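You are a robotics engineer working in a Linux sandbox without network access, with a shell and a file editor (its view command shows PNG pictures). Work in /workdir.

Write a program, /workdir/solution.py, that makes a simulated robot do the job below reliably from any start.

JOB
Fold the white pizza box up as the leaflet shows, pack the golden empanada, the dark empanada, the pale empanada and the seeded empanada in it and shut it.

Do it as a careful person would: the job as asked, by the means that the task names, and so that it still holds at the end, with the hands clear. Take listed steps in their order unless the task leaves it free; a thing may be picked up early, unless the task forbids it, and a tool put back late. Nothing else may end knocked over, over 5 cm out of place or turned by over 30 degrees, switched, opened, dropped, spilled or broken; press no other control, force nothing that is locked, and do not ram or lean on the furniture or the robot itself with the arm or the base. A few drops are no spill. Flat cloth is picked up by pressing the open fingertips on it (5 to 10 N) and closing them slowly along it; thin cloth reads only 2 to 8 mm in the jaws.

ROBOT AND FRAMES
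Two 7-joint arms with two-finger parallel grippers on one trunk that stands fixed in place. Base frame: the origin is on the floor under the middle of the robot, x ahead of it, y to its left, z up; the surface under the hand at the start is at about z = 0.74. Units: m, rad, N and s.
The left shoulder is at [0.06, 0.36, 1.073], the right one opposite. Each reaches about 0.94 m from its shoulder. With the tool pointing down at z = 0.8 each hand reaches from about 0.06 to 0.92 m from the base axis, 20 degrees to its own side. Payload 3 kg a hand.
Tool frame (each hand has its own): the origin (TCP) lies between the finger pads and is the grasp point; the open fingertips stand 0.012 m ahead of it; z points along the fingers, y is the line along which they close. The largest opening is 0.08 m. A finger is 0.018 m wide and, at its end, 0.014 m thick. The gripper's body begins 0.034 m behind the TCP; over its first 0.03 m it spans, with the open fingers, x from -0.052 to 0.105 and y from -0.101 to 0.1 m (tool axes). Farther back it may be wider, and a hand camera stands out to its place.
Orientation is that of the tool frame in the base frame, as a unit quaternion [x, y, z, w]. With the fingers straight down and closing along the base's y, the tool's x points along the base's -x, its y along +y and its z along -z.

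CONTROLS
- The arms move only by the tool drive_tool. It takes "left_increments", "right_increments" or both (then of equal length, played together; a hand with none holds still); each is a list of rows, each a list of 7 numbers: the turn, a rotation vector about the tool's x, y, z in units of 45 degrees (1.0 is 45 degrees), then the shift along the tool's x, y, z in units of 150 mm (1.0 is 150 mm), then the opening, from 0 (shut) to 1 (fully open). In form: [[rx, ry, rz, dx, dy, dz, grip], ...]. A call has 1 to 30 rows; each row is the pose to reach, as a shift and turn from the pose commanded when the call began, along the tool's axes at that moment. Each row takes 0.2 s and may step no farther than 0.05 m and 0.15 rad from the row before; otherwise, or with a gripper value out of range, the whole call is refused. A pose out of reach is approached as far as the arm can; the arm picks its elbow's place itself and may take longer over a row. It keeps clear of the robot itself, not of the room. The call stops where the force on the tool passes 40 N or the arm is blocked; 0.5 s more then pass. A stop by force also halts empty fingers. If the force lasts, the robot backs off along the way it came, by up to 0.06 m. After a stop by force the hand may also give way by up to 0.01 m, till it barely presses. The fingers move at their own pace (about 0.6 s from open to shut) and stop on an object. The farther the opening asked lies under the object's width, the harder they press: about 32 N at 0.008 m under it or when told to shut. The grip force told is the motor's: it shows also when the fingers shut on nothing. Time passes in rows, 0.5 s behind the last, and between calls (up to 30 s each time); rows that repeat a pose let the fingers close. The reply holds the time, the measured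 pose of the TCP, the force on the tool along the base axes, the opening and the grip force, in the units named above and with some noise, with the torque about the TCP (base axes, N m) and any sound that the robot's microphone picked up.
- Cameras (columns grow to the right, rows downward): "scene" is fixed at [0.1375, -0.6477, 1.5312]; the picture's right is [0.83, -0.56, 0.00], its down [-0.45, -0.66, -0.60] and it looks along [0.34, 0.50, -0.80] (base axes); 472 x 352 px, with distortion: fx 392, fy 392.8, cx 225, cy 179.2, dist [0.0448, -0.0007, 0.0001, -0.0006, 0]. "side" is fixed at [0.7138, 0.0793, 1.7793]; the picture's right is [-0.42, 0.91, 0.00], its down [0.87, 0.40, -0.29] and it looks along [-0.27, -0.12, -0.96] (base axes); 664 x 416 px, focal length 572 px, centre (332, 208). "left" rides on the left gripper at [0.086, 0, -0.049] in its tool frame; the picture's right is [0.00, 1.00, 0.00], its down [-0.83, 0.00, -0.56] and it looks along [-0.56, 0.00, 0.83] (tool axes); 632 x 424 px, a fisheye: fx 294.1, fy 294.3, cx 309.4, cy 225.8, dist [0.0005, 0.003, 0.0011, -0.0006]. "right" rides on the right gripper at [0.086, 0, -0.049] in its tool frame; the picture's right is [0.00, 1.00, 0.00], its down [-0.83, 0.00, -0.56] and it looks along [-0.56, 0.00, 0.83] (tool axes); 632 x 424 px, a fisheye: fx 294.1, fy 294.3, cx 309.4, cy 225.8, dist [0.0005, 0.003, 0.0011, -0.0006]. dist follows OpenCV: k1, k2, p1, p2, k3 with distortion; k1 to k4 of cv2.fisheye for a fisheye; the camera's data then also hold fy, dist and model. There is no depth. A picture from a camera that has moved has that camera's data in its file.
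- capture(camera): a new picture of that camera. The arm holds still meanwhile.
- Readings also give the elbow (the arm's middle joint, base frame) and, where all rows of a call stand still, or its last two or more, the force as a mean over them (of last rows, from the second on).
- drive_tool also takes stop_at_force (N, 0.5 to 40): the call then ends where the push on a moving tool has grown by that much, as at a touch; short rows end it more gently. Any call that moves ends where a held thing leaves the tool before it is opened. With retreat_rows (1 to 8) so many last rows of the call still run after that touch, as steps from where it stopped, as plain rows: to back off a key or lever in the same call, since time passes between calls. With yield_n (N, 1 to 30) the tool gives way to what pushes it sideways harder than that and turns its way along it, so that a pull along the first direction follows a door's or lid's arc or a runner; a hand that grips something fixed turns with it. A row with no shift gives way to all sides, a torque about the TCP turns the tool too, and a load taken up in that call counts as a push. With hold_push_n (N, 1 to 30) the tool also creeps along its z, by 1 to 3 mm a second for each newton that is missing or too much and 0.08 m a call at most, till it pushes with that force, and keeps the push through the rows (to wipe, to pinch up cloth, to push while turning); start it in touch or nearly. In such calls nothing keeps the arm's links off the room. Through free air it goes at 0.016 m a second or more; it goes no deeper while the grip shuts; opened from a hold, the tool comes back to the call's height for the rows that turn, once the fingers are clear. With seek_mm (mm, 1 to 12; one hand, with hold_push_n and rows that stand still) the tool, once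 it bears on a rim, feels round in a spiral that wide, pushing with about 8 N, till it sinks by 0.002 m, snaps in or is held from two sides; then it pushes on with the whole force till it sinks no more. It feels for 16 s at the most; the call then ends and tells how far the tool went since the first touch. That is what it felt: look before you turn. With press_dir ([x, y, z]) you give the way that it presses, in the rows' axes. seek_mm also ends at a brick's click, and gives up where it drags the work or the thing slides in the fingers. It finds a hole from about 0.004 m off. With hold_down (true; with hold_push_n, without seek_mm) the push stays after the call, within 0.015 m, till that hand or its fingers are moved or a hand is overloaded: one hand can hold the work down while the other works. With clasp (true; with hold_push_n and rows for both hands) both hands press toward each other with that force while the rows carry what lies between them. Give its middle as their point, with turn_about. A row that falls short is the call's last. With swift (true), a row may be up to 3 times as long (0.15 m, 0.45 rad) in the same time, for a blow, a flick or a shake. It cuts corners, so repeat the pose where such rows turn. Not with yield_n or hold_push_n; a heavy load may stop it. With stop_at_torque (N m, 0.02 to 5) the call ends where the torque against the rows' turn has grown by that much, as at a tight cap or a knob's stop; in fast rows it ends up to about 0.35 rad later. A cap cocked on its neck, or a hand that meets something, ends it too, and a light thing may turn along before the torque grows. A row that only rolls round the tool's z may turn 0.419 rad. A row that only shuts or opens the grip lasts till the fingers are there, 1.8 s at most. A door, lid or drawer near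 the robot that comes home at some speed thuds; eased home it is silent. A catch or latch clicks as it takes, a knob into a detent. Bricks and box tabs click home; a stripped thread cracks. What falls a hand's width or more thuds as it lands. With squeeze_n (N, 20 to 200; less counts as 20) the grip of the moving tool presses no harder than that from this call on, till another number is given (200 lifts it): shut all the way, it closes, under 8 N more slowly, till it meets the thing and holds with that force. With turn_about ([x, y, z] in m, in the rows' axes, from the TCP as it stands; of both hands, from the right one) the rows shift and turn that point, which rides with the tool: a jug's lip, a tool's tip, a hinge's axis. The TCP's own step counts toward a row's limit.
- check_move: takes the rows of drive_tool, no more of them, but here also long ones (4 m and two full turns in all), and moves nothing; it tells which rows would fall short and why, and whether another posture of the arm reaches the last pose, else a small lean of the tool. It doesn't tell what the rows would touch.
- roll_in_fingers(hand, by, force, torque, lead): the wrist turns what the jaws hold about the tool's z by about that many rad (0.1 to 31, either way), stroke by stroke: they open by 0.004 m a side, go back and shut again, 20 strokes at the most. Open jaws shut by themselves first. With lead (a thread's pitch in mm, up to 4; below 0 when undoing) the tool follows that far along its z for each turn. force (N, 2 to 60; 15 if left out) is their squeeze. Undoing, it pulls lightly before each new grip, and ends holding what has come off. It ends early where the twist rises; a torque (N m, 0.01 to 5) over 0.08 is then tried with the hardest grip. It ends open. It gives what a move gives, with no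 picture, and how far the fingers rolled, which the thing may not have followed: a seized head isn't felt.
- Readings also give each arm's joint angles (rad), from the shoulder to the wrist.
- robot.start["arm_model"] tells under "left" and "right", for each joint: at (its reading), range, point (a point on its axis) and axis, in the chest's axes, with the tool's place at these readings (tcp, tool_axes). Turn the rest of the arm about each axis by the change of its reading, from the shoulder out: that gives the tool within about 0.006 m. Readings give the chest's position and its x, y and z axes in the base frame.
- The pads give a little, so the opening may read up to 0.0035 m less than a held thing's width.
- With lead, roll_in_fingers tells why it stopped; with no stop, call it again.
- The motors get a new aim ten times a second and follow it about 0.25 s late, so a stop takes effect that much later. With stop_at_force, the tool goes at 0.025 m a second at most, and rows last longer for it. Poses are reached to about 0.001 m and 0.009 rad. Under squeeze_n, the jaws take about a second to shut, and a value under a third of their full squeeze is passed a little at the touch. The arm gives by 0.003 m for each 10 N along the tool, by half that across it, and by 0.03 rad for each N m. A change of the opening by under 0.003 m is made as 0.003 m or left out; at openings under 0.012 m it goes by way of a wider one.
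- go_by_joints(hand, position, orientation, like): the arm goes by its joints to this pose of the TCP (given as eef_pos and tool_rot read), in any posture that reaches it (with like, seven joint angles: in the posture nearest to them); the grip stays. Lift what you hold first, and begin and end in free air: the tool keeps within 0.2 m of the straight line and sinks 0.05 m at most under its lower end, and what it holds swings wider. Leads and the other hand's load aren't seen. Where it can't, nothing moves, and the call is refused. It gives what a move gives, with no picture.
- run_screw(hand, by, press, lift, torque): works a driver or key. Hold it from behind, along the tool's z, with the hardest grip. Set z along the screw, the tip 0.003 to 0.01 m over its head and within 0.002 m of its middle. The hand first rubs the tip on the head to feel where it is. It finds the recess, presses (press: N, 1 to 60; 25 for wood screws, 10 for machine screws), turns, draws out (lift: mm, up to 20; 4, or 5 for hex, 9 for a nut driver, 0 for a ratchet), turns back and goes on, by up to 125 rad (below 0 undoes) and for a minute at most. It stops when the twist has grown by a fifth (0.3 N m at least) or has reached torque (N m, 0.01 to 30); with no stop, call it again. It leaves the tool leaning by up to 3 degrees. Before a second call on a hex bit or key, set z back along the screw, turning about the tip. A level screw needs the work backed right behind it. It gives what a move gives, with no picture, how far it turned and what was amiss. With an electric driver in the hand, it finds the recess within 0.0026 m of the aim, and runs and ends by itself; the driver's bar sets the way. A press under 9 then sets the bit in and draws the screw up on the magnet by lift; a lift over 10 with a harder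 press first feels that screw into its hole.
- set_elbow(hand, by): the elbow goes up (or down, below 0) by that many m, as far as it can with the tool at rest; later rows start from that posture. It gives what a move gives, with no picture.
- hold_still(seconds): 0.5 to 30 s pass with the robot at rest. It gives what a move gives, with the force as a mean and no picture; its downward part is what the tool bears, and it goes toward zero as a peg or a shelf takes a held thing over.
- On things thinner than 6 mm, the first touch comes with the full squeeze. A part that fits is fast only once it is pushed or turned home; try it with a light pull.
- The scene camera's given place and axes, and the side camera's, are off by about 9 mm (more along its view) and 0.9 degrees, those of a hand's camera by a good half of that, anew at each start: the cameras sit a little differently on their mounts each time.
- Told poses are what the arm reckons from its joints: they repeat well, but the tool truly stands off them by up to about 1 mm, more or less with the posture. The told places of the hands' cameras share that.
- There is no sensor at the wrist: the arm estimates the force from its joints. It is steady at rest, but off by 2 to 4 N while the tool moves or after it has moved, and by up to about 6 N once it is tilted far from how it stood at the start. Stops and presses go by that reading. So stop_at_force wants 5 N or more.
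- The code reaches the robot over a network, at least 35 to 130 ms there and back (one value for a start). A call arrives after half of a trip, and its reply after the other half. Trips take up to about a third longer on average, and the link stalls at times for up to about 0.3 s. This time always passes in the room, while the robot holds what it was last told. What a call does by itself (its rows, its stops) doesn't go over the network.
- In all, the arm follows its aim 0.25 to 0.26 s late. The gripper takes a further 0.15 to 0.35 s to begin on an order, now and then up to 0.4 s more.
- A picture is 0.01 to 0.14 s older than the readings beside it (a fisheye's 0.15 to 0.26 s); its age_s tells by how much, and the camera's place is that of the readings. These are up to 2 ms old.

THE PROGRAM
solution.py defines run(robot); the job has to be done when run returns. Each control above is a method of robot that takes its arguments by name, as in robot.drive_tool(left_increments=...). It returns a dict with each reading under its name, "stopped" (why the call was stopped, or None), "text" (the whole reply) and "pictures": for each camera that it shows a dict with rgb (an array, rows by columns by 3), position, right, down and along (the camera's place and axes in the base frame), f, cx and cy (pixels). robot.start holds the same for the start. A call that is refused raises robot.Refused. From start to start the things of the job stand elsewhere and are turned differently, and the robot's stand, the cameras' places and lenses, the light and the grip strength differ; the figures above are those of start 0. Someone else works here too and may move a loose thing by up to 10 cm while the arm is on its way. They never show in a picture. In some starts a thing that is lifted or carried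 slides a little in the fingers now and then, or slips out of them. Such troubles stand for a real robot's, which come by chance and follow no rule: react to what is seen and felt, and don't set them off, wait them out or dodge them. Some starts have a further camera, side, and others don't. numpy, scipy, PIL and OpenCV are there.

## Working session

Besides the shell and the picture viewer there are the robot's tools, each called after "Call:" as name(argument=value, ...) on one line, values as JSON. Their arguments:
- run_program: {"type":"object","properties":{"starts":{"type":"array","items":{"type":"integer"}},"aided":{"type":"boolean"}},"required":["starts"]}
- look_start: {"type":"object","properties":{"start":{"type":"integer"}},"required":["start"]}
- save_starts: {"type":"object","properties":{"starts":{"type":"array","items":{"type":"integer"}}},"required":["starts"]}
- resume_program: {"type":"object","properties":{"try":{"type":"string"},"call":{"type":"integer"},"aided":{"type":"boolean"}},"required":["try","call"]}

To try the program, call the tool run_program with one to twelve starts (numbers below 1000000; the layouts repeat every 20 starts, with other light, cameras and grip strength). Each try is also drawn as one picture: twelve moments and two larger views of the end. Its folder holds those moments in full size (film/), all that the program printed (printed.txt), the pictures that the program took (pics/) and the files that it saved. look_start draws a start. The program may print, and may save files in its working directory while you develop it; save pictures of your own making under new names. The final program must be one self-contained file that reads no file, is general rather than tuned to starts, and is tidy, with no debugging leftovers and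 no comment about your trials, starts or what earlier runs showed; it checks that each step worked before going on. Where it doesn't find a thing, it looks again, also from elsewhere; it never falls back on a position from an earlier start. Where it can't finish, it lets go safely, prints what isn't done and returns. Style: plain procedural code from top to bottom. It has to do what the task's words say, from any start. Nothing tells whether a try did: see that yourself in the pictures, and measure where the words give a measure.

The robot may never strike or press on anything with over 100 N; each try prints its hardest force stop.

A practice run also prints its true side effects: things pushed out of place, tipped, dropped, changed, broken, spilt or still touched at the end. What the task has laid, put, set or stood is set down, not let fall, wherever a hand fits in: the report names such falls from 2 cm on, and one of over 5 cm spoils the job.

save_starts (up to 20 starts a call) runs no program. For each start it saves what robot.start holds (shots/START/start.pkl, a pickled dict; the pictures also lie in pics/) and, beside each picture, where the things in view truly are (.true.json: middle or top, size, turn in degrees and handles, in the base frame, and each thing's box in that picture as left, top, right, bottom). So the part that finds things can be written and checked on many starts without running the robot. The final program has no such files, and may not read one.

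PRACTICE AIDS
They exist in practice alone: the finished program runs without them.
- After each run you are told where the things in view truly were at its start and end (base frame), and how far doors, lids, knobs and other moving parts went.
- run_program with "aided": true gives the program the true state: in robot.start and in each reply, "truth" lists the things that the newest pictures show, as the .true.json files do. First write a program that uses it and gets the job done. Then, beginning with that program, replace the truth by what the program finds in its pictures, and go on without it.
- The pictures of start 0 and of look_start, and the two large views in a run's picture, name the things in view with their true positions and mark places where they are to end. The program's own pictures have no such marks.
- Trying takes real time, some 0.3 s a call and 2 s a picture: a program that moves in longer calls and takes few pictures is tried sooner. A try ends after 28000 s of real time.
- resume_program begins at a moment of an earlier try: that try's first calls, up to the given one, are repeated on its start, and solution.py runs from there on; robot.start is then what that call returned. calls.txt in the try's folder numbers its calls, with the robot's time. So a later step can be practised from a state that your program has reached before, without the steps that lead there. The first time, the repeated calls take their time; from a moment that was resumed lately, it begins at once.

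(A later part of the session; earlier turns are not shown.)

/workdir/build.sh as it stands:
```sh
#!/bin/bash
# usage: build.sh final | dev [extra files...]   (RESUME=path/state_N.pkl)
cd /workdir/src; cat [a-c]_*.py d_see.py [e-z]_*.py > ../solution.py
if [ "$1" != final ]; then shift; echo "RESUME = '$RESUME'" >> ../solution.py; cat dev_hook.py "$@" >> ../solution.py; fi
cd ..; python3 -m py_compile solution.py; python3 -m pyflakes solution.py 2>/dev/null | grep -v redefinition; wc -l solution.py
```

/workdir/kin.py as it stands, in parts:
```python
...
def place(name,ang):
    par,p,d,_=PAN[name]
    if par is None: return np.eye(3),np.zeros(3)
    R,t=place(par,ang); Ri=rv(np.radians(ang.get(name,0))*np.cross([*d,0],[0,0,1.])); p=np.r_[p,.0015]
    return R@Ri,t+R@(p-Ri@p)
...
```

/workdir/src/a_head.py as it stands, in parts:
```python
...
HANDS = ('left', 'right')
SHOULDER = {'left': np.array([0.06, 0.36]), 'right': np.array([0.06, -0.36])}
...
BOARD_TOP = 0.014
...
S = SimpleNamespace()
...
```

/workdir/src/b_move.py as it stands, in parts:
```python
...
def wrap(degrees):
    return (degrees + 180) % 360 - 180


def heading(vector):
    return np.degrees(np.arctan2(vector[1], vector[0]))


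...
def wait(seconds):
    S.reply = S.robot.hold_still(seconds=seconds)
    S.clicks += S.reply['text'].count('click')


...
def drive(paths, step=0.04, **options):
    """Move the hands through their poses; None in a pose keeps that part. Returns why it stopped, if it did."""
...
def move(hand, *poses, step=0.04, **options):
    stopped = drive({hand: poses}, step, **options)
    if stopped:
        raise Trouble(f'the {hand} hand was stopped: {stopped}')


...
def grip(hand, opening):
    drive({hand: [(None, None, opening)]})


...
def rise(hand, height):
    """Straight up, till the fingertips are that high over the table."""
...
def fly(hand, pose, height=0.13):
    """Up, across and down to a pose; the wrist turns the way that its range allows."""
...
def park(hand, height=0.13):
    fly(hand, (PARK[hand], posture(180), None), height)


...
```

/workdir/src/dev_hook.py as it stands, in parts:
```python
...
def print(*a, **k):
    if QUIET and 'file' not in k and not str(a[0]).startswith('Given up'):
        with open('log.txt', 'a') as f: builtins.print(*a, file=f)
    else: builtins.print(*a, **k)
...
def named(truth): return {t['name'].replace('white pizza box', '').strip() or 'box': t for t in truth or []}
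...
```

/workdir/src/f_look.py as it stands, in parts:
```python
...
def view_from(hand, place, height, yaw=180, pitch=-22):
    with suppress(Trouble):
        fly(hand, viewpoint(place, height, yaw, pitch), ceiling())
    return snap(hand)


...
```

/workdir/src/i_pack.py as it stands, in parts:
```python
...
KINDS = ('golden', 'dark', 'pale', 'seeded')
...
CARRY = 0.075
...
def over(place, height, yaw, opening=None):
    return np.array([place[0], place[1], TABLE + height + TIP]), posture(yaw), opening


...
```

```bash
cd /workdir; for s in 13 5 15 14; do echo == $s; cat runs/067_start$s/log.txt | tr '\n' '|' | cut -c1-1500; echo; done;  for s in 7 11; do echo == $s; cat runs/067_start$s/log.txt | tr '\n' '|' | cut -c1-400; echo; done
```

```text
== 13
60.0: 60.1 0.1 -> 60.1 0.0|55.5: 56.1 0.0 -> 56.1 0.1|51.3: 51.0 0.0 -> 51.0 0.2|47.3: 48.1 1.7 -> 48.1 2.4|lifted 0.0481 1.5 [0.429, 0.179, 0.823]|56.0: 56.1 0.1 -> 56.1 0.1|60.0: 60.1 0.0 -> 60.1 0.1|55.5: 56.1 0.1 -> 56.1 0.1|51.3: 51.0 0.0 -> 51.0 0.1|47.3: 47.9 1.7 -> 47.9 2.0|49.8: 50.8 0.0 -> 50.8 0.1|45.8: 47.5 3.2 -> 47.5 2.8|lifted 0.0475 3.2 [0.505, 0.301, 0.823]|56.0: 56.5 0.0 -> 56.5 0.2|

== 5
60.0: 60.0 0.0 -> 60.0 0.0|55.5: 56.0 0.0 -> 56.0 0.0|51.3: 51.0 0.1 -> 51.0 0.1|47.3: 47.8 3.3 -> 47.8 2.0|50.5: 50.8 0.1 -> 50.8 0.0|   !18 stopped in row 1 (left hand): the held thing left the tool ['run', 'do_job', 'g', 'grip']|46.5: 39.8 13.3 -> 46.0 0.0|49.7: 50.0 0.0 -> 50.0 0.0|45.7: 46.0 0.1 -> 46.0 0.0|48.9: 49.0 0.0 -> 49.0 0.0|44.9: 45.0 0.0 -> 45.0 0.1|48.1: 48.0 0.1 -> 48.0 0.0|44.1: 44.0 0.1 -> 44.0 0.0|47.3: 47.0 0.0 -> 47.0 0.2|43.3: 43.1 0.9 -> 43.1 1.0|46.5: 46.1 0.1 -> 46.1 0.2|42.5: 42.5 1.5 -> 42.5 1.3|lifted 0.0425 1.4 [0.532, 0.225, 0.822]|56.0: 56.5 0.1 -> 56.5 0.0|60.0: 60.5 0.1 -> 60.5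 0.0|55.5: 55.4 0.0 -> 55.4 0.1|51.3: 51.5 0.1 -> 51.5 0.1|   !55 stopped in row 1 (left hand): the held thing left the tool ['run', 'do_job', 'g', 'grip']|47.3: 46.8 5.0 -> 46.8 5.4|lifted 0.0468 5.1 [0.67, 0.272, 0.823]|56.0: 55.8 0.2 -> 55.8 0.0|

== 15
60.0: 60.1 0.1 -> 60.1 0.0|55.5: 56.1 0.1 -> 56.1 0.1|51.3: 51.0 0.1 -> 51.0 0.0|47.3: 47.7 2.2 -> 47.7 2.2|50.5: 50.6 0.0 -> 50.6 0.0|   !18 stopped in row 1 (left hand): the held thing left the tool ['run', 'do_job', 'g', 'grip']|46.5: 40.9 14.0 -> 46.4 0.0|49.7: 49.5 0.1 -> 49.5 0.0|45.7: 45.3 0.2 -> 45.3 0.1|48.9: 48.4 0.0 -> 48.4 0.0|44.9: 44.4 0.1 -> 44.4 0.1|48.1: 48.4 0.0 -> 48.4 0.1|44.1: 44.4 0.0 -> 44.4 0.0|47.3: 47.3 0.2 -> 47.3 0.0|43.3: 43.1 0.0 -> 43.1 0.1|46.5: 46.2 0.0 -> 46.2 0.1|42.5: 42.0 0.1 -> 42.0 0.1|lifted 0.042 0.1 [0.452, 0.111, 0.767]|   !42 stopped in row 2 (left hand): the force on the tool changed by as much as was asked; the commanded pose now lies on the row's line, as far along as th ['<module>', 'run', 'run', 'do_job']|56.0: 56.1 0.1 -> 56.1 0.2|60.0: 60.3 0.1 -> 60.3 0.1|55.5: 55.2 0.1 -> 55.2 0.1|51.3: 51.3 0.2 -> 51.3 0.0|47.3: 47.7 2.0 -> 47.7 2.8|lifted 0.0477 2.2 [0.504, 0.245, 0.823]|56.0: 55.9 0.2 -> 55.9 0.1|

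== 14
60.0: 59.9 0.0 -> 59.9 0.0|55.5: 55.9 0.0 -> 55.9 0.0|51.3: 51.1 0.0 -> 51.1 0.0|47.3: 47.7 2.8 -> 47.7 3.9|lifted 0.0477 3.4 [0.417, 0.132, 0.823]|56.0: 55.9 0.1 -> 55.9 0.2|60.0: 59.9 0.1 -> 59.9 0.1|55.5: 55.9 0.1 -> 55.9 0.1|51.3: 50.7 0.0 -> 50.7 0.0|47.3: 47.7 4.0 -> 47.7 4.1|lifted 0.0477 3.6 [0.528, 0.225, 0.823]|56.0: 55.9 0.1 -> 55.9 0.1|

== 7
60.0: 60.0 0.0 -> 60.0 0.0|55.5: 55.9 0.1 -> 55.9 0.0|51.3: 51.0 0.0 -> 51.0 0.1|47.3: 48.1 2.2 -> 48.1 2.0|50.5: 51.2 0.1 -> 51.2 0.1|46.5: 47.8 3.0 -> 47.8 2.8|lifted 0.0478 3.4 [0.391, 0.314, 0.823]|56.0: 55.8 0.1 -> 55.8 0.1|60.0: 59.7 0.2 -> 59.7 0.1|55.5: 55.8 0.0 -> 55.8 0.1|51.3: 51.7 0.1 -> 51.7 0.1|47.3: 47.8 3.7 -> 47.8 3.0|lifted 0.0478 3.6 [0.474, 0.196, 0.823]|56.0: 55.8 0.0 -> 55.8 

== 11
60.0: 60.1 0.1 -> 60.1 0.0|55.5: 56.0 0.0 -> 56.0 0.1|51.3: 51.0 0.1 -> 51.0 0.0|47.3: 47.8 2.2 -> 47.8 3.3|lifted 0.0478 2.2 [0.558, 0.062, 0.823]|56.0: 55.9 0.1 -> 55.9 0.0|60.0: 59.9 0.0 -> 59.9 0.0|55.5: 55.9 0.0 -> 55.9 0.1|51.3: 51.0 0.0 -> 51.0 0.1|47.3: 47.8 2.9 -> 47.8 3.2|lifted 0.0478 3.0 [0.537, 0.205, 0.823]|56.0: 55.8 0.0 -> 55.8 0.0|
```

```bash
cd /workdir; cat > src/dev_x.py <<'E'
QUIET = True
def do_job(to_do):
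    S.mount = {h: np.zeros(6) for h in HANDS}; S.table_edge = 0.2
    park('right', 0.26)
    T = view_from('left', (0.5, 0.22), 0.42).T
    b = T['serving board']; S.board = np.array([*b['centre'][:2], b['yaw']]); S.box = np.array([5., 5, 180])
    for k, name in enumerate(KINDS):
        e = T[name + ' empanada']; place = np.array([*e['centre'][:2], e['yaw']])
        flip = min((0, 180), key=lambda flip: abs(wrap(place[2] + flip - heading(place[:2] - SHOULDER['left']) - 138)))
        yaw = place[2] + flip
        fly('left', over(place, CARRY, yaw, 0.066), CARRY)
        move('left', over(place, BOARD_TOP + 0.035, yaw))
        move('left', over(place, BOARD_TOP + 0.005, yaw), stop_at_force=6)
        grip('left', 0.06); grip('left', 0.056)
        pre = (0.004, 0.0031, 0.006, 0.004)[k]
        print('==', name, pre)
        for opening in np.arange(0.0494, 0.044, -0.0002):
            grip('left', opening + pre); w0 = S.reply['left_width']; t0 = S.reply['time']
            stop = drive({'left': [(None, None, opening)]}); a = S.reply['left_width'], S.reply['left_grasp_force'], S.reply['time'] - t0; wait(0.5)
            msg = f"{opening*1000:.1f} from {w0*1000:.1f}: {a[0]*1000:.1f} {a[1]:.1f} t{a[2]:.1f} -> {S.reply['left_width']*1000:.1f} {S.reply['left_grasp_force']:.1f} {'STOP' if stop else ''}"
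            if k == 3 and opening > 0.047:
                move('left', over(place, BOARD_TOP + 0.012, yaw)); move('left', over(place, BOARD_TOP + 0.02, yaw))
                msg += f" lifted {named(S.reply['truth'])[name + ' empanada']['centre'][2] - .767:.3f} {S.reply['left_grasp_force']:.1f}"
                drive({'left': [over(place, BOARD_TOP + 0.005, yaw)]})
            print(msg)
            if a[0] < 0.045: break
        grip('left', 0.058); rise('left', CARRY)
E
./build.sh dev dev_x.py
```

```text
1425 solution.py
```

Call:
run_program(starts=[13,5,14,15], aided=true)

```text
start 13: the program ran to its end; ended at 252 s after 197 calls; force stops 1, the hardest at 40 N; side effects: baked empanada broken; picture: runs/068_start13/film.png
truly, at the start (base frame, m): white pizza box middle [0.435, -0.142, 0.741], turned 167.0 degrees; golden empanada middle [0.428, 0.179, 0.767], turned 88.0 degrees; white pizza box inside top [0.434, -0.144, 0.743], turned 167.0 degrees; dark empanada middle [0.508, 0.183, 0.767], turned 95.0 degrees; pale empanada middle [0.425, 0.3, 0.767], turned 97.0 degrees; seeded empanada middle [0.505, 0.301, 0.767], turned 90.0 degrees; white pizza box left side middle [0.559, -0.171, 0.741], turned to 0.0 degrees (shut 90.0, open 0.0); serving board middle [0.47, 0.24, 0.747], turned 2.0 degrees; white pizza box left front ear middle [0.585, -0.057, 0.741], turned to -0.0 degrees (shut 90.0, open 0.0); white pizza box front wall middle [0.462, -0.028, 0.741], turned to -0.0 degrees (shut 90.0, open 0.0); white pizza box wall top middle [0.468, 0.0, 0.741], turned to -0.0 degrees (shut 90.0, open 0.0); white pizza box inner wall middle [0.475, 0.027, 0.741], turned to -0.0 degrees (shut 90.0, open 0.0); white pizza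 box left back ear middle [0.532, -0.285, 0.741], turned to 0.0 degrees (shut 90.0, open 0.0); white pizza box back wall middle [0.408, -0.257, 0.741], turned to -0.0 degrees (shut 90.0, open 0.0); white pizza box right side middle [0.311, -0.113, 0.741], turned to 0.0 degrees (shut 90.0, open 0.0); white pizza box right front ear middle [0.338, 0.001, 0.741], turned to -0.0 degrees (shut 90.0, open 0.0)
truly, at the end (base frame, m): white pizza box middle [0.435, -0.142, 0.741], turned 167.0 degrees; golden empanada middle [0.429, 0.179, 0.767], turned 88.0 degrees; white pizza box inside top [0.434, -0.144, 0.743], turned 167.0 degrees; dark empanada middle [0.509, 0.183, 0.767], turned 95.0 degrees; pale empanada middle [0.426, 0.3, 0.767], turned 97.0 degrees; seeded empanada middle [0.506, 0.302, 0.766], turned 90.0 degrees; serving board middle [0.47, 0.24, 0.747], turned 2.0 degrees; white pizza box inner wall middle [0.475, 0.027, 0.741], turned to -0.0 degrees (shut 90.0, open 0.0); white pizza box wall top middle [0.468, 0.0, 0.741], turned to -0.0 degrees (shut 90.0, open 0.0); white pizza box lid flap middle [0.358, -0.47, 0.741], turned to 0.0 degrees (shut 90.0, open 0.0); white pizza box left lid wing middle [0.496, -0.396, 0.741], turned to 0.0 degrees (shut 90.0, open 0.0); white pizza box front wall middle [0.462, -0.028, 0.741], turned to -0.0 degrees (shut 90.0, open 0.0); white pizza box right front ear middle [0.338, 0.001, 0.741], turned to -0.0 degrees (shut 90.0, open 0.0); white pizza box lid middle [0.382, -0.366, 0.741], turned to 0.0 degrees (shut 90.0, open 0.0); white pizza box left front ear middle [0.585, -0.057, 0.741], turned to -0.0 degrees (shut 90.0, open 0.0); white pizza box right lid wing middle [0.268, -0.342, 0.741], turned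 to 0.0 degrees (shut 90.0, open 0.0)
truly, parts that move: white pizza box left side turns from 90 (shut) to 0 (open) degrees: 0 at the start, 0 to 0 on the way, 0 at the end; white pizza box left front ear turns from 90 (shut) to 0 (open) degrees: -0 at the start, -0 to -0 on the way, -0 at the end; white pizza box front wall turns from 90 (shut) to 0 (open) degrees: -0 at the start, -0 to -0 on the way, -0 at the end; white pizza box wall top turns from 90 (shut) to 0 (open) degrees: -0 at the start, -0 to -0 on the way, -0 at the end; white pizza box inner wall turns from 90 (shut) to 0 (open) degrees: -0 at the start, -0 to -0 on the way, -0 at the end; white pizza box left back ear turns from 90 (shut) to 0 (open) degrees: 0 at the start, 0 to 0 on the way, 0 at the end; white pizza box back wall turns from 90 (shut) to 0 (open) degrees: -0 at the start, -0 to -0 on the way, -0 at the end; white pizza box right side turns from 90 (shut) to 0 (open) degrees: 0 at the start, 0 to 0 on the way, 0 at the end

start 5: the program ran to its end; ended at 306 s after 266 calls; force stops 0; side effects: baked empanada broken; baked empanada broken; baked empanada broken; baked empanada broken; picture: runs/068_start5/film.png
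truly, at the start (base frame, m): white pizza box middle [0.459, -0.329, 0.741], turned 15.0 degrees; golden empanada middle [0.533, 0.225, 0.767], turned 49.0 degrees; white pizza box inside top [0.458, -0.327, 0.743], turned 15.0 degrees; dark empanada middle [0.598, 0.178, 0.767], turned 56.0 degrees; pale empanada middle [0.607, 0.322, 0.767], turned 58.0 degrees; seeded empanada middle [0.67, 0.272, 0.767], turned 51.0 degrees; serving board middle [0.604, 0.247, 0.747], turned -37.0 degrees; white pizza box right back ear middle [0.55, -0.183, 0.741], turned to 0.0 degrees (shut 90.0, open 0.0); white pizza box back wall middle [0.428, -0.216, 0.741], turned to -0.0 degrees (shut 90.0, open 0.0); white pizza box right lid wing middle [0.51, -0.074, 0.741], turned to 0.0 degrees (shut 90.0, open 0.0); white pizza box right side middle [0.581, -0.296, 0.741], turned to 0.0 degrees (shut 90.0, open 0.0); white pizza box lid middle [0.398, -0.108, 0.741], turned to 0.0 degrees (shut 90.0, open 0.0); white pizza box lid flap middle [0.37, -0.004, 0.741], turned to 0.0 degrees (shut 90.0, open 0.0); white pizza box left back ear middle [0.305, -0.25, 0.741], turned to 0.0 degrees (shut 90.0, open 0.0); white pizza box left lid wing middle [0.285, -0.135, 0.741], turned to 0.0 degrees (shut 90.0, open 0.0); leaflet middle [0.838, -0.196, 0.873], turned -89.0 degrees
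truly, at the end (base frame, m): white pizza box middle [0.459, -0.329, 0.741], turned 15.0 degrees; golden empanada middle [0.533, 0.225, 0.767], turned 49.0 degrees; white pizza box inside top [0.458, -0.327, 0.743], turned 15.0 degrees; dark empanada middle [0.598, 0.178, 0.767], turned 56.0 degrees; pale empanada middle [0.607, 0.322, 0.767], turned 58.0 degrees; seeded empanada middle [0.67, 0.272, 0.767], turned 51.0 degrees; serving board middle [0.603, 0.247, 0.747], turned -37.0 degrees; white pizza box inner wall middle [0.505, -0.497, 0.741], turned to -0.0 degrees (shut 90.0, open 0.0); white pizza box wall top middle [0.497, -0.47, 0.741], turned to -0.0 degrees (shut 90.0, open 0.0); white pizza box left front ear middle [0.367, -0.476, 0.741], turned to -0.0 degrees (shut 90.0, open 0.0); white pizza box front wall middle [0.49, -0.442, 0.741], turned to -0.0 degrees (shut 90.0, open 0.0); white pizza box left side middle [0.336, -0.363, 0.741], turned to 0.0 degrees (shut 90.0, open 0.0); white pizza box right front ear middle [0.612, -0.409, 0.741], turned to -0.0 degrees (shut 90.0, open 0.0); white pizza box right lid wing middle [0.51, -0.074, 0.741], turned to 0.0 degrees (shut 90.0, open 0.0); white pizza box lid flap middle [0.37, -0.004, 0.741], turned to 0.0 degrees (shut 90.0, open 0.0); white pizza box right side middle [0.581, -0.296, 0.741], turned to 0.0 degrees (shut 90.0, open 0.0)
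truly, parts that move: white pizza box right back ear turns from 90 (shut) to 0 (open) degrees: 0 at the start, 0 to 0 on the way, 0 at the end; white pizza box back wall turns from 90 (shut) to 0 (open) degrees: -0 at the start, -0 to -0 on the way, -0 at the end; white pizza box right lid wing turns from 90 (shut) to 0 (open) degrees: 0 at the start, 0 to 0 on the way, 0 at the end; white pizza box right side turns from 90 (shut) to 0 (open) degrees: 0 at the start, 0 to 0 on the way, 0 at the end; white pizza box lid turns from 90 (shut) to 0 (open) degrees: 0 at the start, 0 to 0 on the way, 0 at the end; white pizza box lid flap turns from 90 (shut) to 0 (open) degrees: 0 at the start, 0 to 0 on the way, 0 at the end; white pizza box left back ear turns from 90 (shut) to 0 (open) degrees: 0 at the start, 0 to 0 on the way, 0 at the end; white pizza box left lid wing turns from 90 (shut) to 0 (open) degrees: 0 at the start, 0 to 0 on the way, 0 at the end

start 14: the program ran to its end; ended at 361 s after 308 calls; force stops 0; side effects: baked empanada broken; baked empanada broken; baked empanada broken; picture: runs/068_start14/film.png
truly, at the start (base frame, m): white pizza box middle [0.554, -0.168, 0.741], turned 161.0 degrees; golden empanada middle [0.417, 0.132, 0.767], turned 70.0 degrees; white pizza box inside top [0.553, -0.169, 0.743], turned 161.0 degrees; dark empanada middle [0.495, 0.112, 0.767], turned 77.0 degrees; pale empanada middle [0.451, 0.248, 0.767], turned 79.0 degrees; seeded empanada middle [0.528, 0.225, 0.767], turned 72.0 degrees; white pizza box back wall middle [0.516, -0.279, 0.741], turned to -0.0 degrees (shut 90.0, open 0.0); white pizza box left side middle [0.674, -0.208, 0.741], turned to 0.0 degrees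 (shut 90.0, open 0.0); white pizza box right side middle [0.433, -0.127, 0.741], turned to 0.0 degrees (shut 90.0, open 0.0); white pizza box front wall middle [0.591, -0.057, 0.741], turned to -0.0 degrees (shut 90.0, open 0.0); white pizza box left back ear middle [0.637, -0.319, 0.741], turned to 0.0 degrees (shut 90.0, open 0.0); serving board middle [0.475, 0.178, 0.747], turned -16.0 degrees; white pizza box right back ear middle [0.396, -0.238, 0.741], turned to 0.0 degrees (shut 90.0, open 0.0); white pizza box wall top middle [0.6, -0.029, 0.741], turned to -0.0 degrees (shut 90.0, open 0.0); white pizza box left front ear middle [0.711, -0.097, 0.741], turned to -0.0 degrees (shut 90.0, open 0.0); white pizza box right front ear middle [0.471, -0.016, 0.741], turned to -0.0 degrees (shut 90.0, open 0.0)
truly, at the end (base frame, m): white pizza box middle [0.554, -0.168, 0.741], turned 161.0 degrees; golden empanada middle [0.417, 0.132, 0.767], turned 70.0 degrees; white pizza box inside top [0.553, -0.169, 0.743], turned 161.0 degrees; dark empanada middle [0.495, 0.112, 0.767], turned 77.0 degrees; pale empanada middle [0.451, 0.249, 0.767], turned 79.0 degrees; seeded empanada middle [0.528, 0.225, 0.767], turned 72.0 degrees; serving board middle [0.475, 0.178, 0.747], turned -16.0 degrees; white pizza box inner wall middle [0.609, -0.002, 0.741], turned to -0.0 degrees (shut 90.0, open 0.0); white pizza box right front ear middle [0.471, -0.016, 0.741], turned to -0.0 degrees (shut 90.0, open 0.0); white pizza box wall top middle [0.6, -0.029, 0.741], turned to -0.0 degrees (shut 90.0, open 0.0); white pizza box front wall middle [0.591, -0.057, 0.741], turned to -0.0 degrees (shut 90.0, open 0.0); white pizza box lid flap middle [0.446, -0.487, 0.741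], turned to 0.0 degrees (shut 90.0, open 0.0); white pizza box lid middle [0.481, -0.385, 0.741], turned to 0.0 degrees (shut 90.0, open 0.0); white pizza box left lid wing middle [0.59, -0.426, 0.741], turned to 0.0 degrees (shut 90.0, open 0.0); white pizza box right lid wing middle [0.369, -0.351, 0.741], turned to 0.0 degrees (shut 90.0, open 0.0); white pizza box right side middle [0.433, -0.127, 0.741], turned to 0.0 degrees (shut 90.0, open 0.0)
truly, parts that move: white pizza box back wall turns from 90 (shut) to 0 (open) degrees: -0 at the start, -0 to -0 on the way, -0 at the end; white pizza box left side turns from 90 (shut) to 0 (open) degrees: 0 at the start, 0 to 0 on the way, 0 at the end; white pizza box right side turns from 90 (shut) to 0 (open) degrees: 0 at the start, 0 to 0 on the way, 0 at the end; white pizza box front wall turns from 90 (shut) to 0 (open) degrees: -0 at the start, -0 to -0 on the way, -0 at the end; white pizza box left back ear turns from 90 (shut) to 0 (open) degrees: 0 at the start, 0 to 0 on the way, 0 at the end; white pizza box right back ear turns from 90 (shut) to 0 (open) degrees: 0 at the start, 0 to 0 on the way, 0 at the end; white pizza box wall top turns from 90 (shut) to 0 (open) degrees: -0 at the start, -0 to -0 on the way, -0 at the end; white pizza box left front ear turns from 90 (shut) to 0 (open) degrees: -0 at the start, -0 to -0 on the way, -0 at the end

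start 15: the program ran to its end; ended at 403 s after 353 calls; force stops 4, the hardest at 40 N; side effects: baked empanada broken; baked empanada broken; baked empanada broken; baked empanada broken; picture: runs/068_start15/film.png
truly, at the start (base frame, m): white pizza box middle [0.495, -0.256, 0.741], turned 166.0 degrees; golden empanada middle [0.452, 0.111, 0.767], turned 99.0 degrees; white pizza box inside top [0.494, -0.258, 0.743], turned 166.0 degrees; dark empanada middle [0.53, 0.13, 0.767], turned 106.0 degrees; pale empanada middle [0.427, 0.23, 0.767], turned 108.0 degrees; seeded empanada middle [0.505, 0.246, 0.767], turned 101.0 degrees; serving board middle [0.481, 0.179, 0.747], turned 13.0 degrees; white pizza box front wall middle [0.523, -0.142, 0.741], turned to -0.0 degrees (shut 90.0, open 0.0); white pizza box wall top middle [0.529, -0.114, 0.741], turned to -0.0 degrees (shut 90.0, open 0.0); white pizza box inner wall middle [0.536, -0.087, 0.741], turned to -0.0 degrees (shut 90.0, open 0.0); white pizza box right front ear middle [0.399, -0.112, 0.741], turned to -0.0 degrees (shut 90.0, open 0.0); white pizza box right side middle [0.371, -0.226, 0.741], turned to 0.0 degrees (shut 90.0, open 0.0); white pizza box left front ear middle [0.646, -0.172, 0.741], turned to -0.0 degrees (shut 90.0, open 0.0); white pizza box left side middle [0.618, -0.286, 0.741], turned to 0.0 degrees (shut 90.0, open 0.0); white pizza box back wall middle [0.467, -0.37, 0.741], turned to -0.0 degrees (shut 90.0, open 0.0); white pizza box right back ear middle [0.344, -0.339, 0.741], turned to 0.0 degrees (shut 90.0, open 0.0)
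truly, at the end (base frame, m): white pizza box middle [0.495, -0.256, 0.741], turned 166.0 degrees; golden empanada middle [0.452, 0.111, 0.767], turned 99.0 degrees; white pizza box inside top [0.494, -0.258, 0.743], turned 166.0 degrees; dark empanada middle [0.53, 0.13, 0.767], turned 106.0 degrees; pale empanada middle [0.428, 0.23, 0.767], turned 108.0 degrees; seeded empanada middle [0.505, 0.246, 0.767], turned 101.0 degrees; serving board middle [0.481, 0.179, 0.747], turned 13.0 degrees; white pizza box lid flap middle [0.415, -0.583, 0.741], turned to 0.0 degrees (shut 90.0, open 0.0); white pizza box lid middle [0.44, -0.479, 0.741], turned to 0.0 degrees (shut 90.0, open 0.0); white pizza box left lid wing middle [0.553, -0.51, 0.741], turned to 0.0 degrees (shut 90.0, open 0.0); white pizza box right lid wing middle [0.326, -0.454, 0.741], turned to 0.0 degrees (shut 90.0, open 0.0); white pizza box inner wall middle [0.536, -0.087, 0.741], turned to -0.0 degrees (shut 90.0, open 0.0); white pizza box back wall middle [0.467, -0.37, 0.741], turned to -0.0 degrees (shut 90.0, open 0.0); white pizza box left back ear middle [0.59, -0.4, 0.741], turned to 0.0 degrees (shut 90.0, open 0.0); white pizza box wall top middle [0.529, -0.114, 0.741], turned to -0.0 degrees (shut 90.0, open 0.0); white pizza box right back ear middle [0.344, -0.339, 0.741], turned to 0.0 degrees (shut 90.0, open 0.0)
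truly, parts that move: white pizza box front wall turns from 90 (shut) to 0 (open) degrees: -0 at the start, -0 to -0 on the way, -0 at the end; white pizza box wall top turns from 90 (shut) to 0 (open) degrees: -0 at the start, -0 to -0 on the way, -0 at the end; white pizza box inner wall turns from 90 (shut) to 0 (open) degrees: -0 at the start, -0 to -0 on the way, -0 at the end; white pizza box right front ear turns from 90 (shut) to 0 (open) degrees: -0 at the start, -0 to -0 on the way, -0 at the end; white pizza box right side turns from 90 (shut) to 0 (open) degrees: 0 at the start, 0 to 0 on the way, 0 at the end; white pizza box left front ear turns from 90 (shut) to 0 (open) degrees: -0 at the start, -0 to -0 on the way, -0 at the end; white pizza box left side turns from 90 (shut) to 0 (open) degrees: 0 at the start, 0 to 0 on the way, 0 at the end; white pizza box back wall turns from 90 (shut) to 0 (open) degrees: -0 at the start, -0 to -0 on the way, -0 at the end
```

```bash
cd /workdir; cat > t8.py <<'E'
import re,sys
for run in sys.argv[1:]:
    print('#####',run)
    for l in open(f'/workdir/runs/{run}/log.txt'):
        m=re.match(r'([\d.]+) from ([\d.]+): ([\d.]+) ([\d.]+) t([\d.]+) -> ([\d.]+) ([\d.]+) (\w*)(.*)',l)
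        if l.startswith('=='): print('\n'+l.strip(),end=' ')
        elif m:
            a,w0,w,f,t,w2,f2,st,rest=m.groups()
            print(f"{a}<{w0[1:]}:{w[1:] if w[0]=='4' else w}/{(float(f)+float(f2))/2:.1f}"+('' if abs(float(w)-float(w2))<.15 else '>'+w2)+('!' if 'STOP' in st else '')+(f't{t}' if float(t)>1.6 else '')+(' L'+rest.split()[-2][2:] if 'lifted' in rest else ''),end='  ')
    print()
E
python3 t8.py 068_start5 068_start13 068_start14 068_start15
```

```text
##### 068_start5

== golden 0.004 49.4<3.0:9.2/0.8  49.2<3.2:9.3/0.6  49.0<3.3:9.4/0.6t5.5  48.8<2.6:8.7/1.3  48.6<2.7:9.0/0.9  48.4<2.9:7.2/3.8  48.2<2.2:8.5/1.6  48.0<1.5:8.0/2.2!  47.8<2.0:7.0/4.4  47.6<2.1:7.0/4.5  47.4<1.1:7.8/3.1  47.2<0.8:7.5/3.0  47.0<1.5:0.2/6.6>47.2!  
== dark 0.0031 49.4<2.2:9.3/0.9  49.2<2.4:9.4/0.6  49.0<2.6:9.4/0.1  48.8<2.6:8.7/1.2  48.6<1.7:2.0/6.1>48.4  
== pale 0.006 49.4<6.4:9.4/0.1  49.2<5.4:9.4/0.6t5.6  49.0<5.4:9.4/0.1  48.8<4.5:8.7/1.0  48.6<4.8:8.4/0.1t1.8  48.4<4.4:8.4/0.1  48.2<4.4:8.4/0.1  48.0<4.4:8.4/0.1  47.8<3.4:7.4/0.1  47.6<3.4:7.4/0.0  47.4<3.4:7.4/0.0  47.2<3.4:7.4/0.1  47.0<3.4:7.4/0.1  46.8<2.4:6.4/0.1  46.6<2.4:6.4/0.1  46.4<2.4:6.4/0.1  46.2<2.4:6.4/0.0  46.0<2.4:6.4/0.0  45.8<1.4:5.5/0.2  45.6<1.5:5.7/0.7  45.4<1.7:5.8/0.4t5.6  45.2<0.8:5.1/1.4  45.0<1.1:5.4/0.8  44.8<1.4:3.7/4.4  
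== seeded 0.004 49.4<2.7:9.7/0.0 L000  49.2<3.8:9.7/0.1 L000  49.0<2.7:9.0/1.1 L015  48.8<2.9:9.1/1.2 L014  48.6<3.0:7.2/3.5 L014  48.4<2.3:8.6/1.3 L015  48.2<2.6:7.0/4.2 L015  48.0<2.1:8.4/1.4 L014  47.8<1.5:7.5/0.2 L000  47.6<1.5:7.5/0.1 L000  47.4<1.5:7.5/0.2 L000  47.2<1.5:7.5/0.0 L000  47.0<1.5:7.5/0.1 L000  46.8<0.5:6.6/0.1  46.6<0.5:6.6/0.1  46.4<0.5:6.6/0.1  46.2<0.5:6.6/0.1  46.0<0.5:6.6/0.1  45.8<9.4:5.6/0.5  45.6<9.6:5.8/0.7  45.4<9.8:5.7/0.1t1.8  45.2<9.7:5.7/0.0  45.0<8.7:4.8/0.1  
##### 068_start13

== golden 0.004 49.4<2.9:9.1/0.2  49.2<3.3:9.6/1.0  49.0<3.6:9.6/0.2t5.6  48.8<2.5:8.9/0.9  48.6<2.9:7.7/3.0  48.4<2.5:7.9/5.2>46.8  48.2<1.9:8.5/1.1  48.0<1.4:8.3/1.4  47.8<2.3:3.7/5.8>47.7!  
== dark 0.0031 49.4<2.7:9.8/0.1  49.2<2.7:8.9/0.6  49.0<2.1:9.1/0.2>49.3  48.8<2.3:7.7/2.8  48.6<1.7:8.9/0.9  48.4<2.1:8.5/0.9  48.2<1.4:7.5/2.8  48.0<1.4:6.8/1.1>47.7  47.8<0.6:7.7/0.0  47.6<0.6:7.7/0.1  47.4<0.6:7.7/0.1  47.2<0.6:7.7/0.0  47.0<0.6:6.6/0.1  46.8<9.6:6.6/0.2  46.6<9.6:6.6/0.1  46.4<9.6:6.6/0.0  46.2<9.6:6.6/0.1  46.0<9.6:6.0/0.7  45.8<8.9:1.8/6.2>45.6  
== pale 0.006 49.4<6.5:9.6/0.1  49.2<5.4:9.6/0.1t5.6  49.0<4.6:8.9/0.8  48.8<4.8:9.1/0.4  48.6<4.2:7.7/2.5  48.4<4.6:7.3/4.3>47.0  48.2<4.0:8.5/1.6  48.0<3.6:8.3/1.5  47.8<4.4:7.9/0.1>48.1t1.9  47.6<4.0:8.1/0.1t5.6  47.4<2.9:7.5/0.9  47.2<3.3:6.2/2.7  47.0<3.1:7.5/0.7  46.8<2.5:7.0/0.9  46.6<2.9:4.1/8.2>46.6  
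== seeded 0.004 49.4<2.7:9.8/0.1 L000  49.2<2.7:8.9/0.8 L014  49.0<2.9:9.3/0.4 L011  48.8<3.1:7.7/2.5 L000  48.6<2.5:8.3/0.1 L.001  48.4<2.5:2.4/4.0>48.7 L.001  
##### 068_start14

== golden 0.004 49.4<2.9:9.2/0.6  49.2<3.3:9.2/0.3  49.0<3.3:9.6/0.2  48.8<2.5:8.8/0.9  48.6<2.5:8.8/0.1t1.7  48.4<2.9:8.8/0.1  48.2<1.8:7.7/0.0  48.0<1.8:7.7/0.1  47.8<1.8:7.7/0.1  47.6<1.8:7.7/0.1  47.4<1.8:7.7/0.1  47.2<0.7:6.6/0.1  47.0<0.7:6.6/0.1  46.8<0.7:6.6/0.1  46.6<0.7:6.6/0.1  46.4<0.7:6.6/0.1  46.2<0.0:5.9/0.8  46.0<0.0:6.2/0.7t5.6  45.8<0.3:6.2/0.1t1.9  45.6<9.2:5.1/0.1  45.4<9.2:5.1/0.1  45.2<9.2:5.1/0.2  45.0<9.2:5.1/0.0  44.8<9.2:5.1/0.1  44.6<8.1:4.4/0.5  
== dark 0.0031 49.4<2.2:9.6/1.0  49.2<2.5:9.6/0.2  49.0<2.5:9.6/0.1  48.8<2.5:8.8/1.1  48.6<1.8:3.3/9.3>48.8  
== pale 0.006 49.4<5.9:9.2/0.6  49.2<5.1:9.2/0.9  49.0<5.1:9.6/0.5t5.5  48.8<4.4:8.8/1.4  48.6<4.8:8.8/0.1t1.9  48.4<4.8:8.8/0.0  48.2<4.8:8.8/0.1  48.0<3.6:7.7/0.1  47.8<3.6:7.7/0.1  47.6<3.6:7.7/0.1  47.4<3.6:7.7/0.1  47.2<3.6:7.7/0.1  47.0<2.5:6.6/0.8  46.8<2.9:6.6/0.2  46.6<2.9:6.6/0.1t5.6  46.4<2.9:6.6/0.1  46.2<1.8:6.2/1.5  46.0<2.2:6.2/0.0  45.8<1.4:5.5/0.0  45.6<1.4:5.5/0.1  45.4<1.4:5.5/0.1  45.2<1.4:5.5/0.1  45.0<1.4:5.5/0.1  44.8<0.3:4.8/1.0  
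== seeded 0.004 49.4<2.5:9.6/0.1 L000  49.2<3.6:9.6/0.1 L000  49.0<2.5:8.8/1.1 L014  48.8<2.9:9.2/1.1t5.6 L014  48.6<2.9:7.4/4.6 L015  48.4<2.5:8.5/0.1t1.7 L000  48.2<2.5:8.5/0.1 L000  48.0<1.4:7.4/0.1 L000  47.8<1.4:7.4/0.2 L000  47.6<1.4:7.4/0.1 L000  47.4<1.4:7.4/0.0 L000  47.2<1.4:7.4/0.2 L000  47.0<1.4:7.4/0.1 L000  46.8<0.3:6.6/0.2  46.6<0.7:6.6/0.3  46.4<0.7:6.6/0.1  46.2<0.7:6.6/0.1  46.0<9.6:5.9/1.4  45.8<0.0:6.2/0.1t1.8  45.6<9.2:5.1/0.1  45.4<9.2:5.1/0.1  45.2<9.2:5.1/0.1  45.0<9.2:5.1/0.1  44.8<9.2:5.1/0.1  44.6<8.1:4.4/0.7  
##### 068_start15

== golden 0.004 49.4<3.0:9.3/0.4  49.2<3.2:9.5/1.4  49.0<3.5:9.5/0.3t5.5  48.8<2.6:8.8/0.6  48.6<2.8:8.8/0.1t1.8  48.4<2.8:8.8/0.1  48.2<1.7:7.7/0.0  48.0<1.7:7.7/0.1  47.8<1.7:7.7/0.0  47.6<1.7:7.7/0.2  47.4<1.7:7.7/0.1  47.2<0.8:6.9/0.2  47.0<0.8:6.9/0.1  46.8<0.8:6.9/0.2  46.6<0.8:6.9/0.0  46.4<0.8:6.9/0.1  46.2<9.7:6.0/0.8  46.0<9.9:6.2/0.4  45.8<0.2:6.2/0.2  45.6<0.2:6.2/0.1  45.4<9.1:5.3/0.8  45.2<9.5:4.0/3.8  
== dark 0.0031 49.4<2.8:9.1/0.5  49.2<2.1:9.3/1.2  49.0<2.4:9.5/0.6  48.8<2.6:8.6/0.6  48.6<1.7:8.8/0.9  48.4<1.9:8.4/1.3  48.2<1.5:7.3/1.6>48.6  48.0<1.7:7.7/0.1  47.8<0.6:7.7/0.1  47.6<0.6:7.7/0.0  47.4<0.6:7.7/0.1  47.2<0.6:6.6/0.1  47.0<9.7:6.6/0.1  46.8<9.7:6.6/0.0  46.6<9.7:6.6/0.1  46.4<9.7:6.6/0.0  46.2<9.7:6.6/0.0  46.0<9.7:5.8/0.4  45.8<8.8:5.8/0.4  45.6<8.8:5.8/0.1  45.4<8.8:6.0/0.0  45.2<8.8:5.1/1.1  45.0<8.2:5.3/0.4  44.8<8.4:4.7/1.3>44.9  
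== pale 0.006 49.4<5.9:9.7/0.1  49.2<4.8:9.1/0.6  49.0<5.0:9.3/0.9  48.8<5.2:7.3/3.5  48.6<4.3:8.6/0.9  48.4<4.8:7.3/3.4  48.2<4.3:8.6/1.1  48.0<3.7:8.2/1.8  47.8<4.1:7.1/4.5  47.6<4.1:7.3/0.1t1.9  47.4<3.5:7.3/0.1  47.2<3.5:7.3/0.1  47.0<3.5:7.3/0.1  46.8<2.4:6.4/0.0  46.6<2.4:6.4/0.0  46.4<2.4:6.4/0.2  46.2<2.4:6.4/0.0  46.0<2.4:6.4/0.0  45.8<1.5:5.3/0.1  45.6<1.5:5.3/0.0  45.4<1.5:5.3/0.1  45.2<1.5:5.3/0.1  45.0<1.5:5.3/0.1  44.8<0.4:4.7/0.8  
== seeded 0.004 49.4<2.6:9.5/0.0 L000  49.2<3.7:9.5/0.1 L000  49.0<2.6:8.8/0.5 L000  48.8<2.6:8.6/0.2 L000  48.6<2.6:8.6/0.1 L000  48.4<2.8:8.8/0.6 L000  48.2<2.8:8.6/0.0 L000  48.0<2.6:8.4/0.1 L000  47.8<1.5:7.5/0.1 L000  47.6<1.5:7.5/0.1 L000  47.4<1.5:7.5/0.1 L000  47.2<1.5:7.5/0.1 L000  47.0<1.5:7.5/0.1 L000  46.8<0.6:6.4/0.1  46.6<0.6:6.4/0.1  46.4<0.6:6.4/0.1  46.2<0.6:6.4/0.1  46.0<0.6:6.4/0.0  45.8<9.5:5.5/0.9  45.6<9.5:5.8/0.1  45.4<9.7:5.8/0.1t5.6  45.2<8.8:5.1/1.1  45.0<9.1:5.3/0.8  44.8<8.4:4.7/1.3>44.9  
```

```bash
cd /workdir; python3 - <<'E'
p='/workdir/src/dev_x.py'; s=open(p).read()
a=s.index("        pre = "); b=s.index("            stop = drive")
s=s[:a]+"""        print('==', name); rng = np.random.default_rng(k)
        for trial in range(13):
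            grip('left', 0.056 + rng.uniform(-.0005, .0005)); grip('left', 0.0513 + rng.uniform(-.0005, .0005)); w0 = S.reply['left_width']; t0 = S.reply['time']
            opening = w0 - 0.00375
"""+s[b:]
s=s.replace("if k == 3 and opening > 0.047:","if k == 3:").replace("if a[0] < 0.045: break","if a[0] < 0.045 or S.reply['left_grasp_force'] < 0.4: break")
open(p,'w').write(s)
E
./build.sh dev dev_x.py
```

```text
1425 solution.py
```

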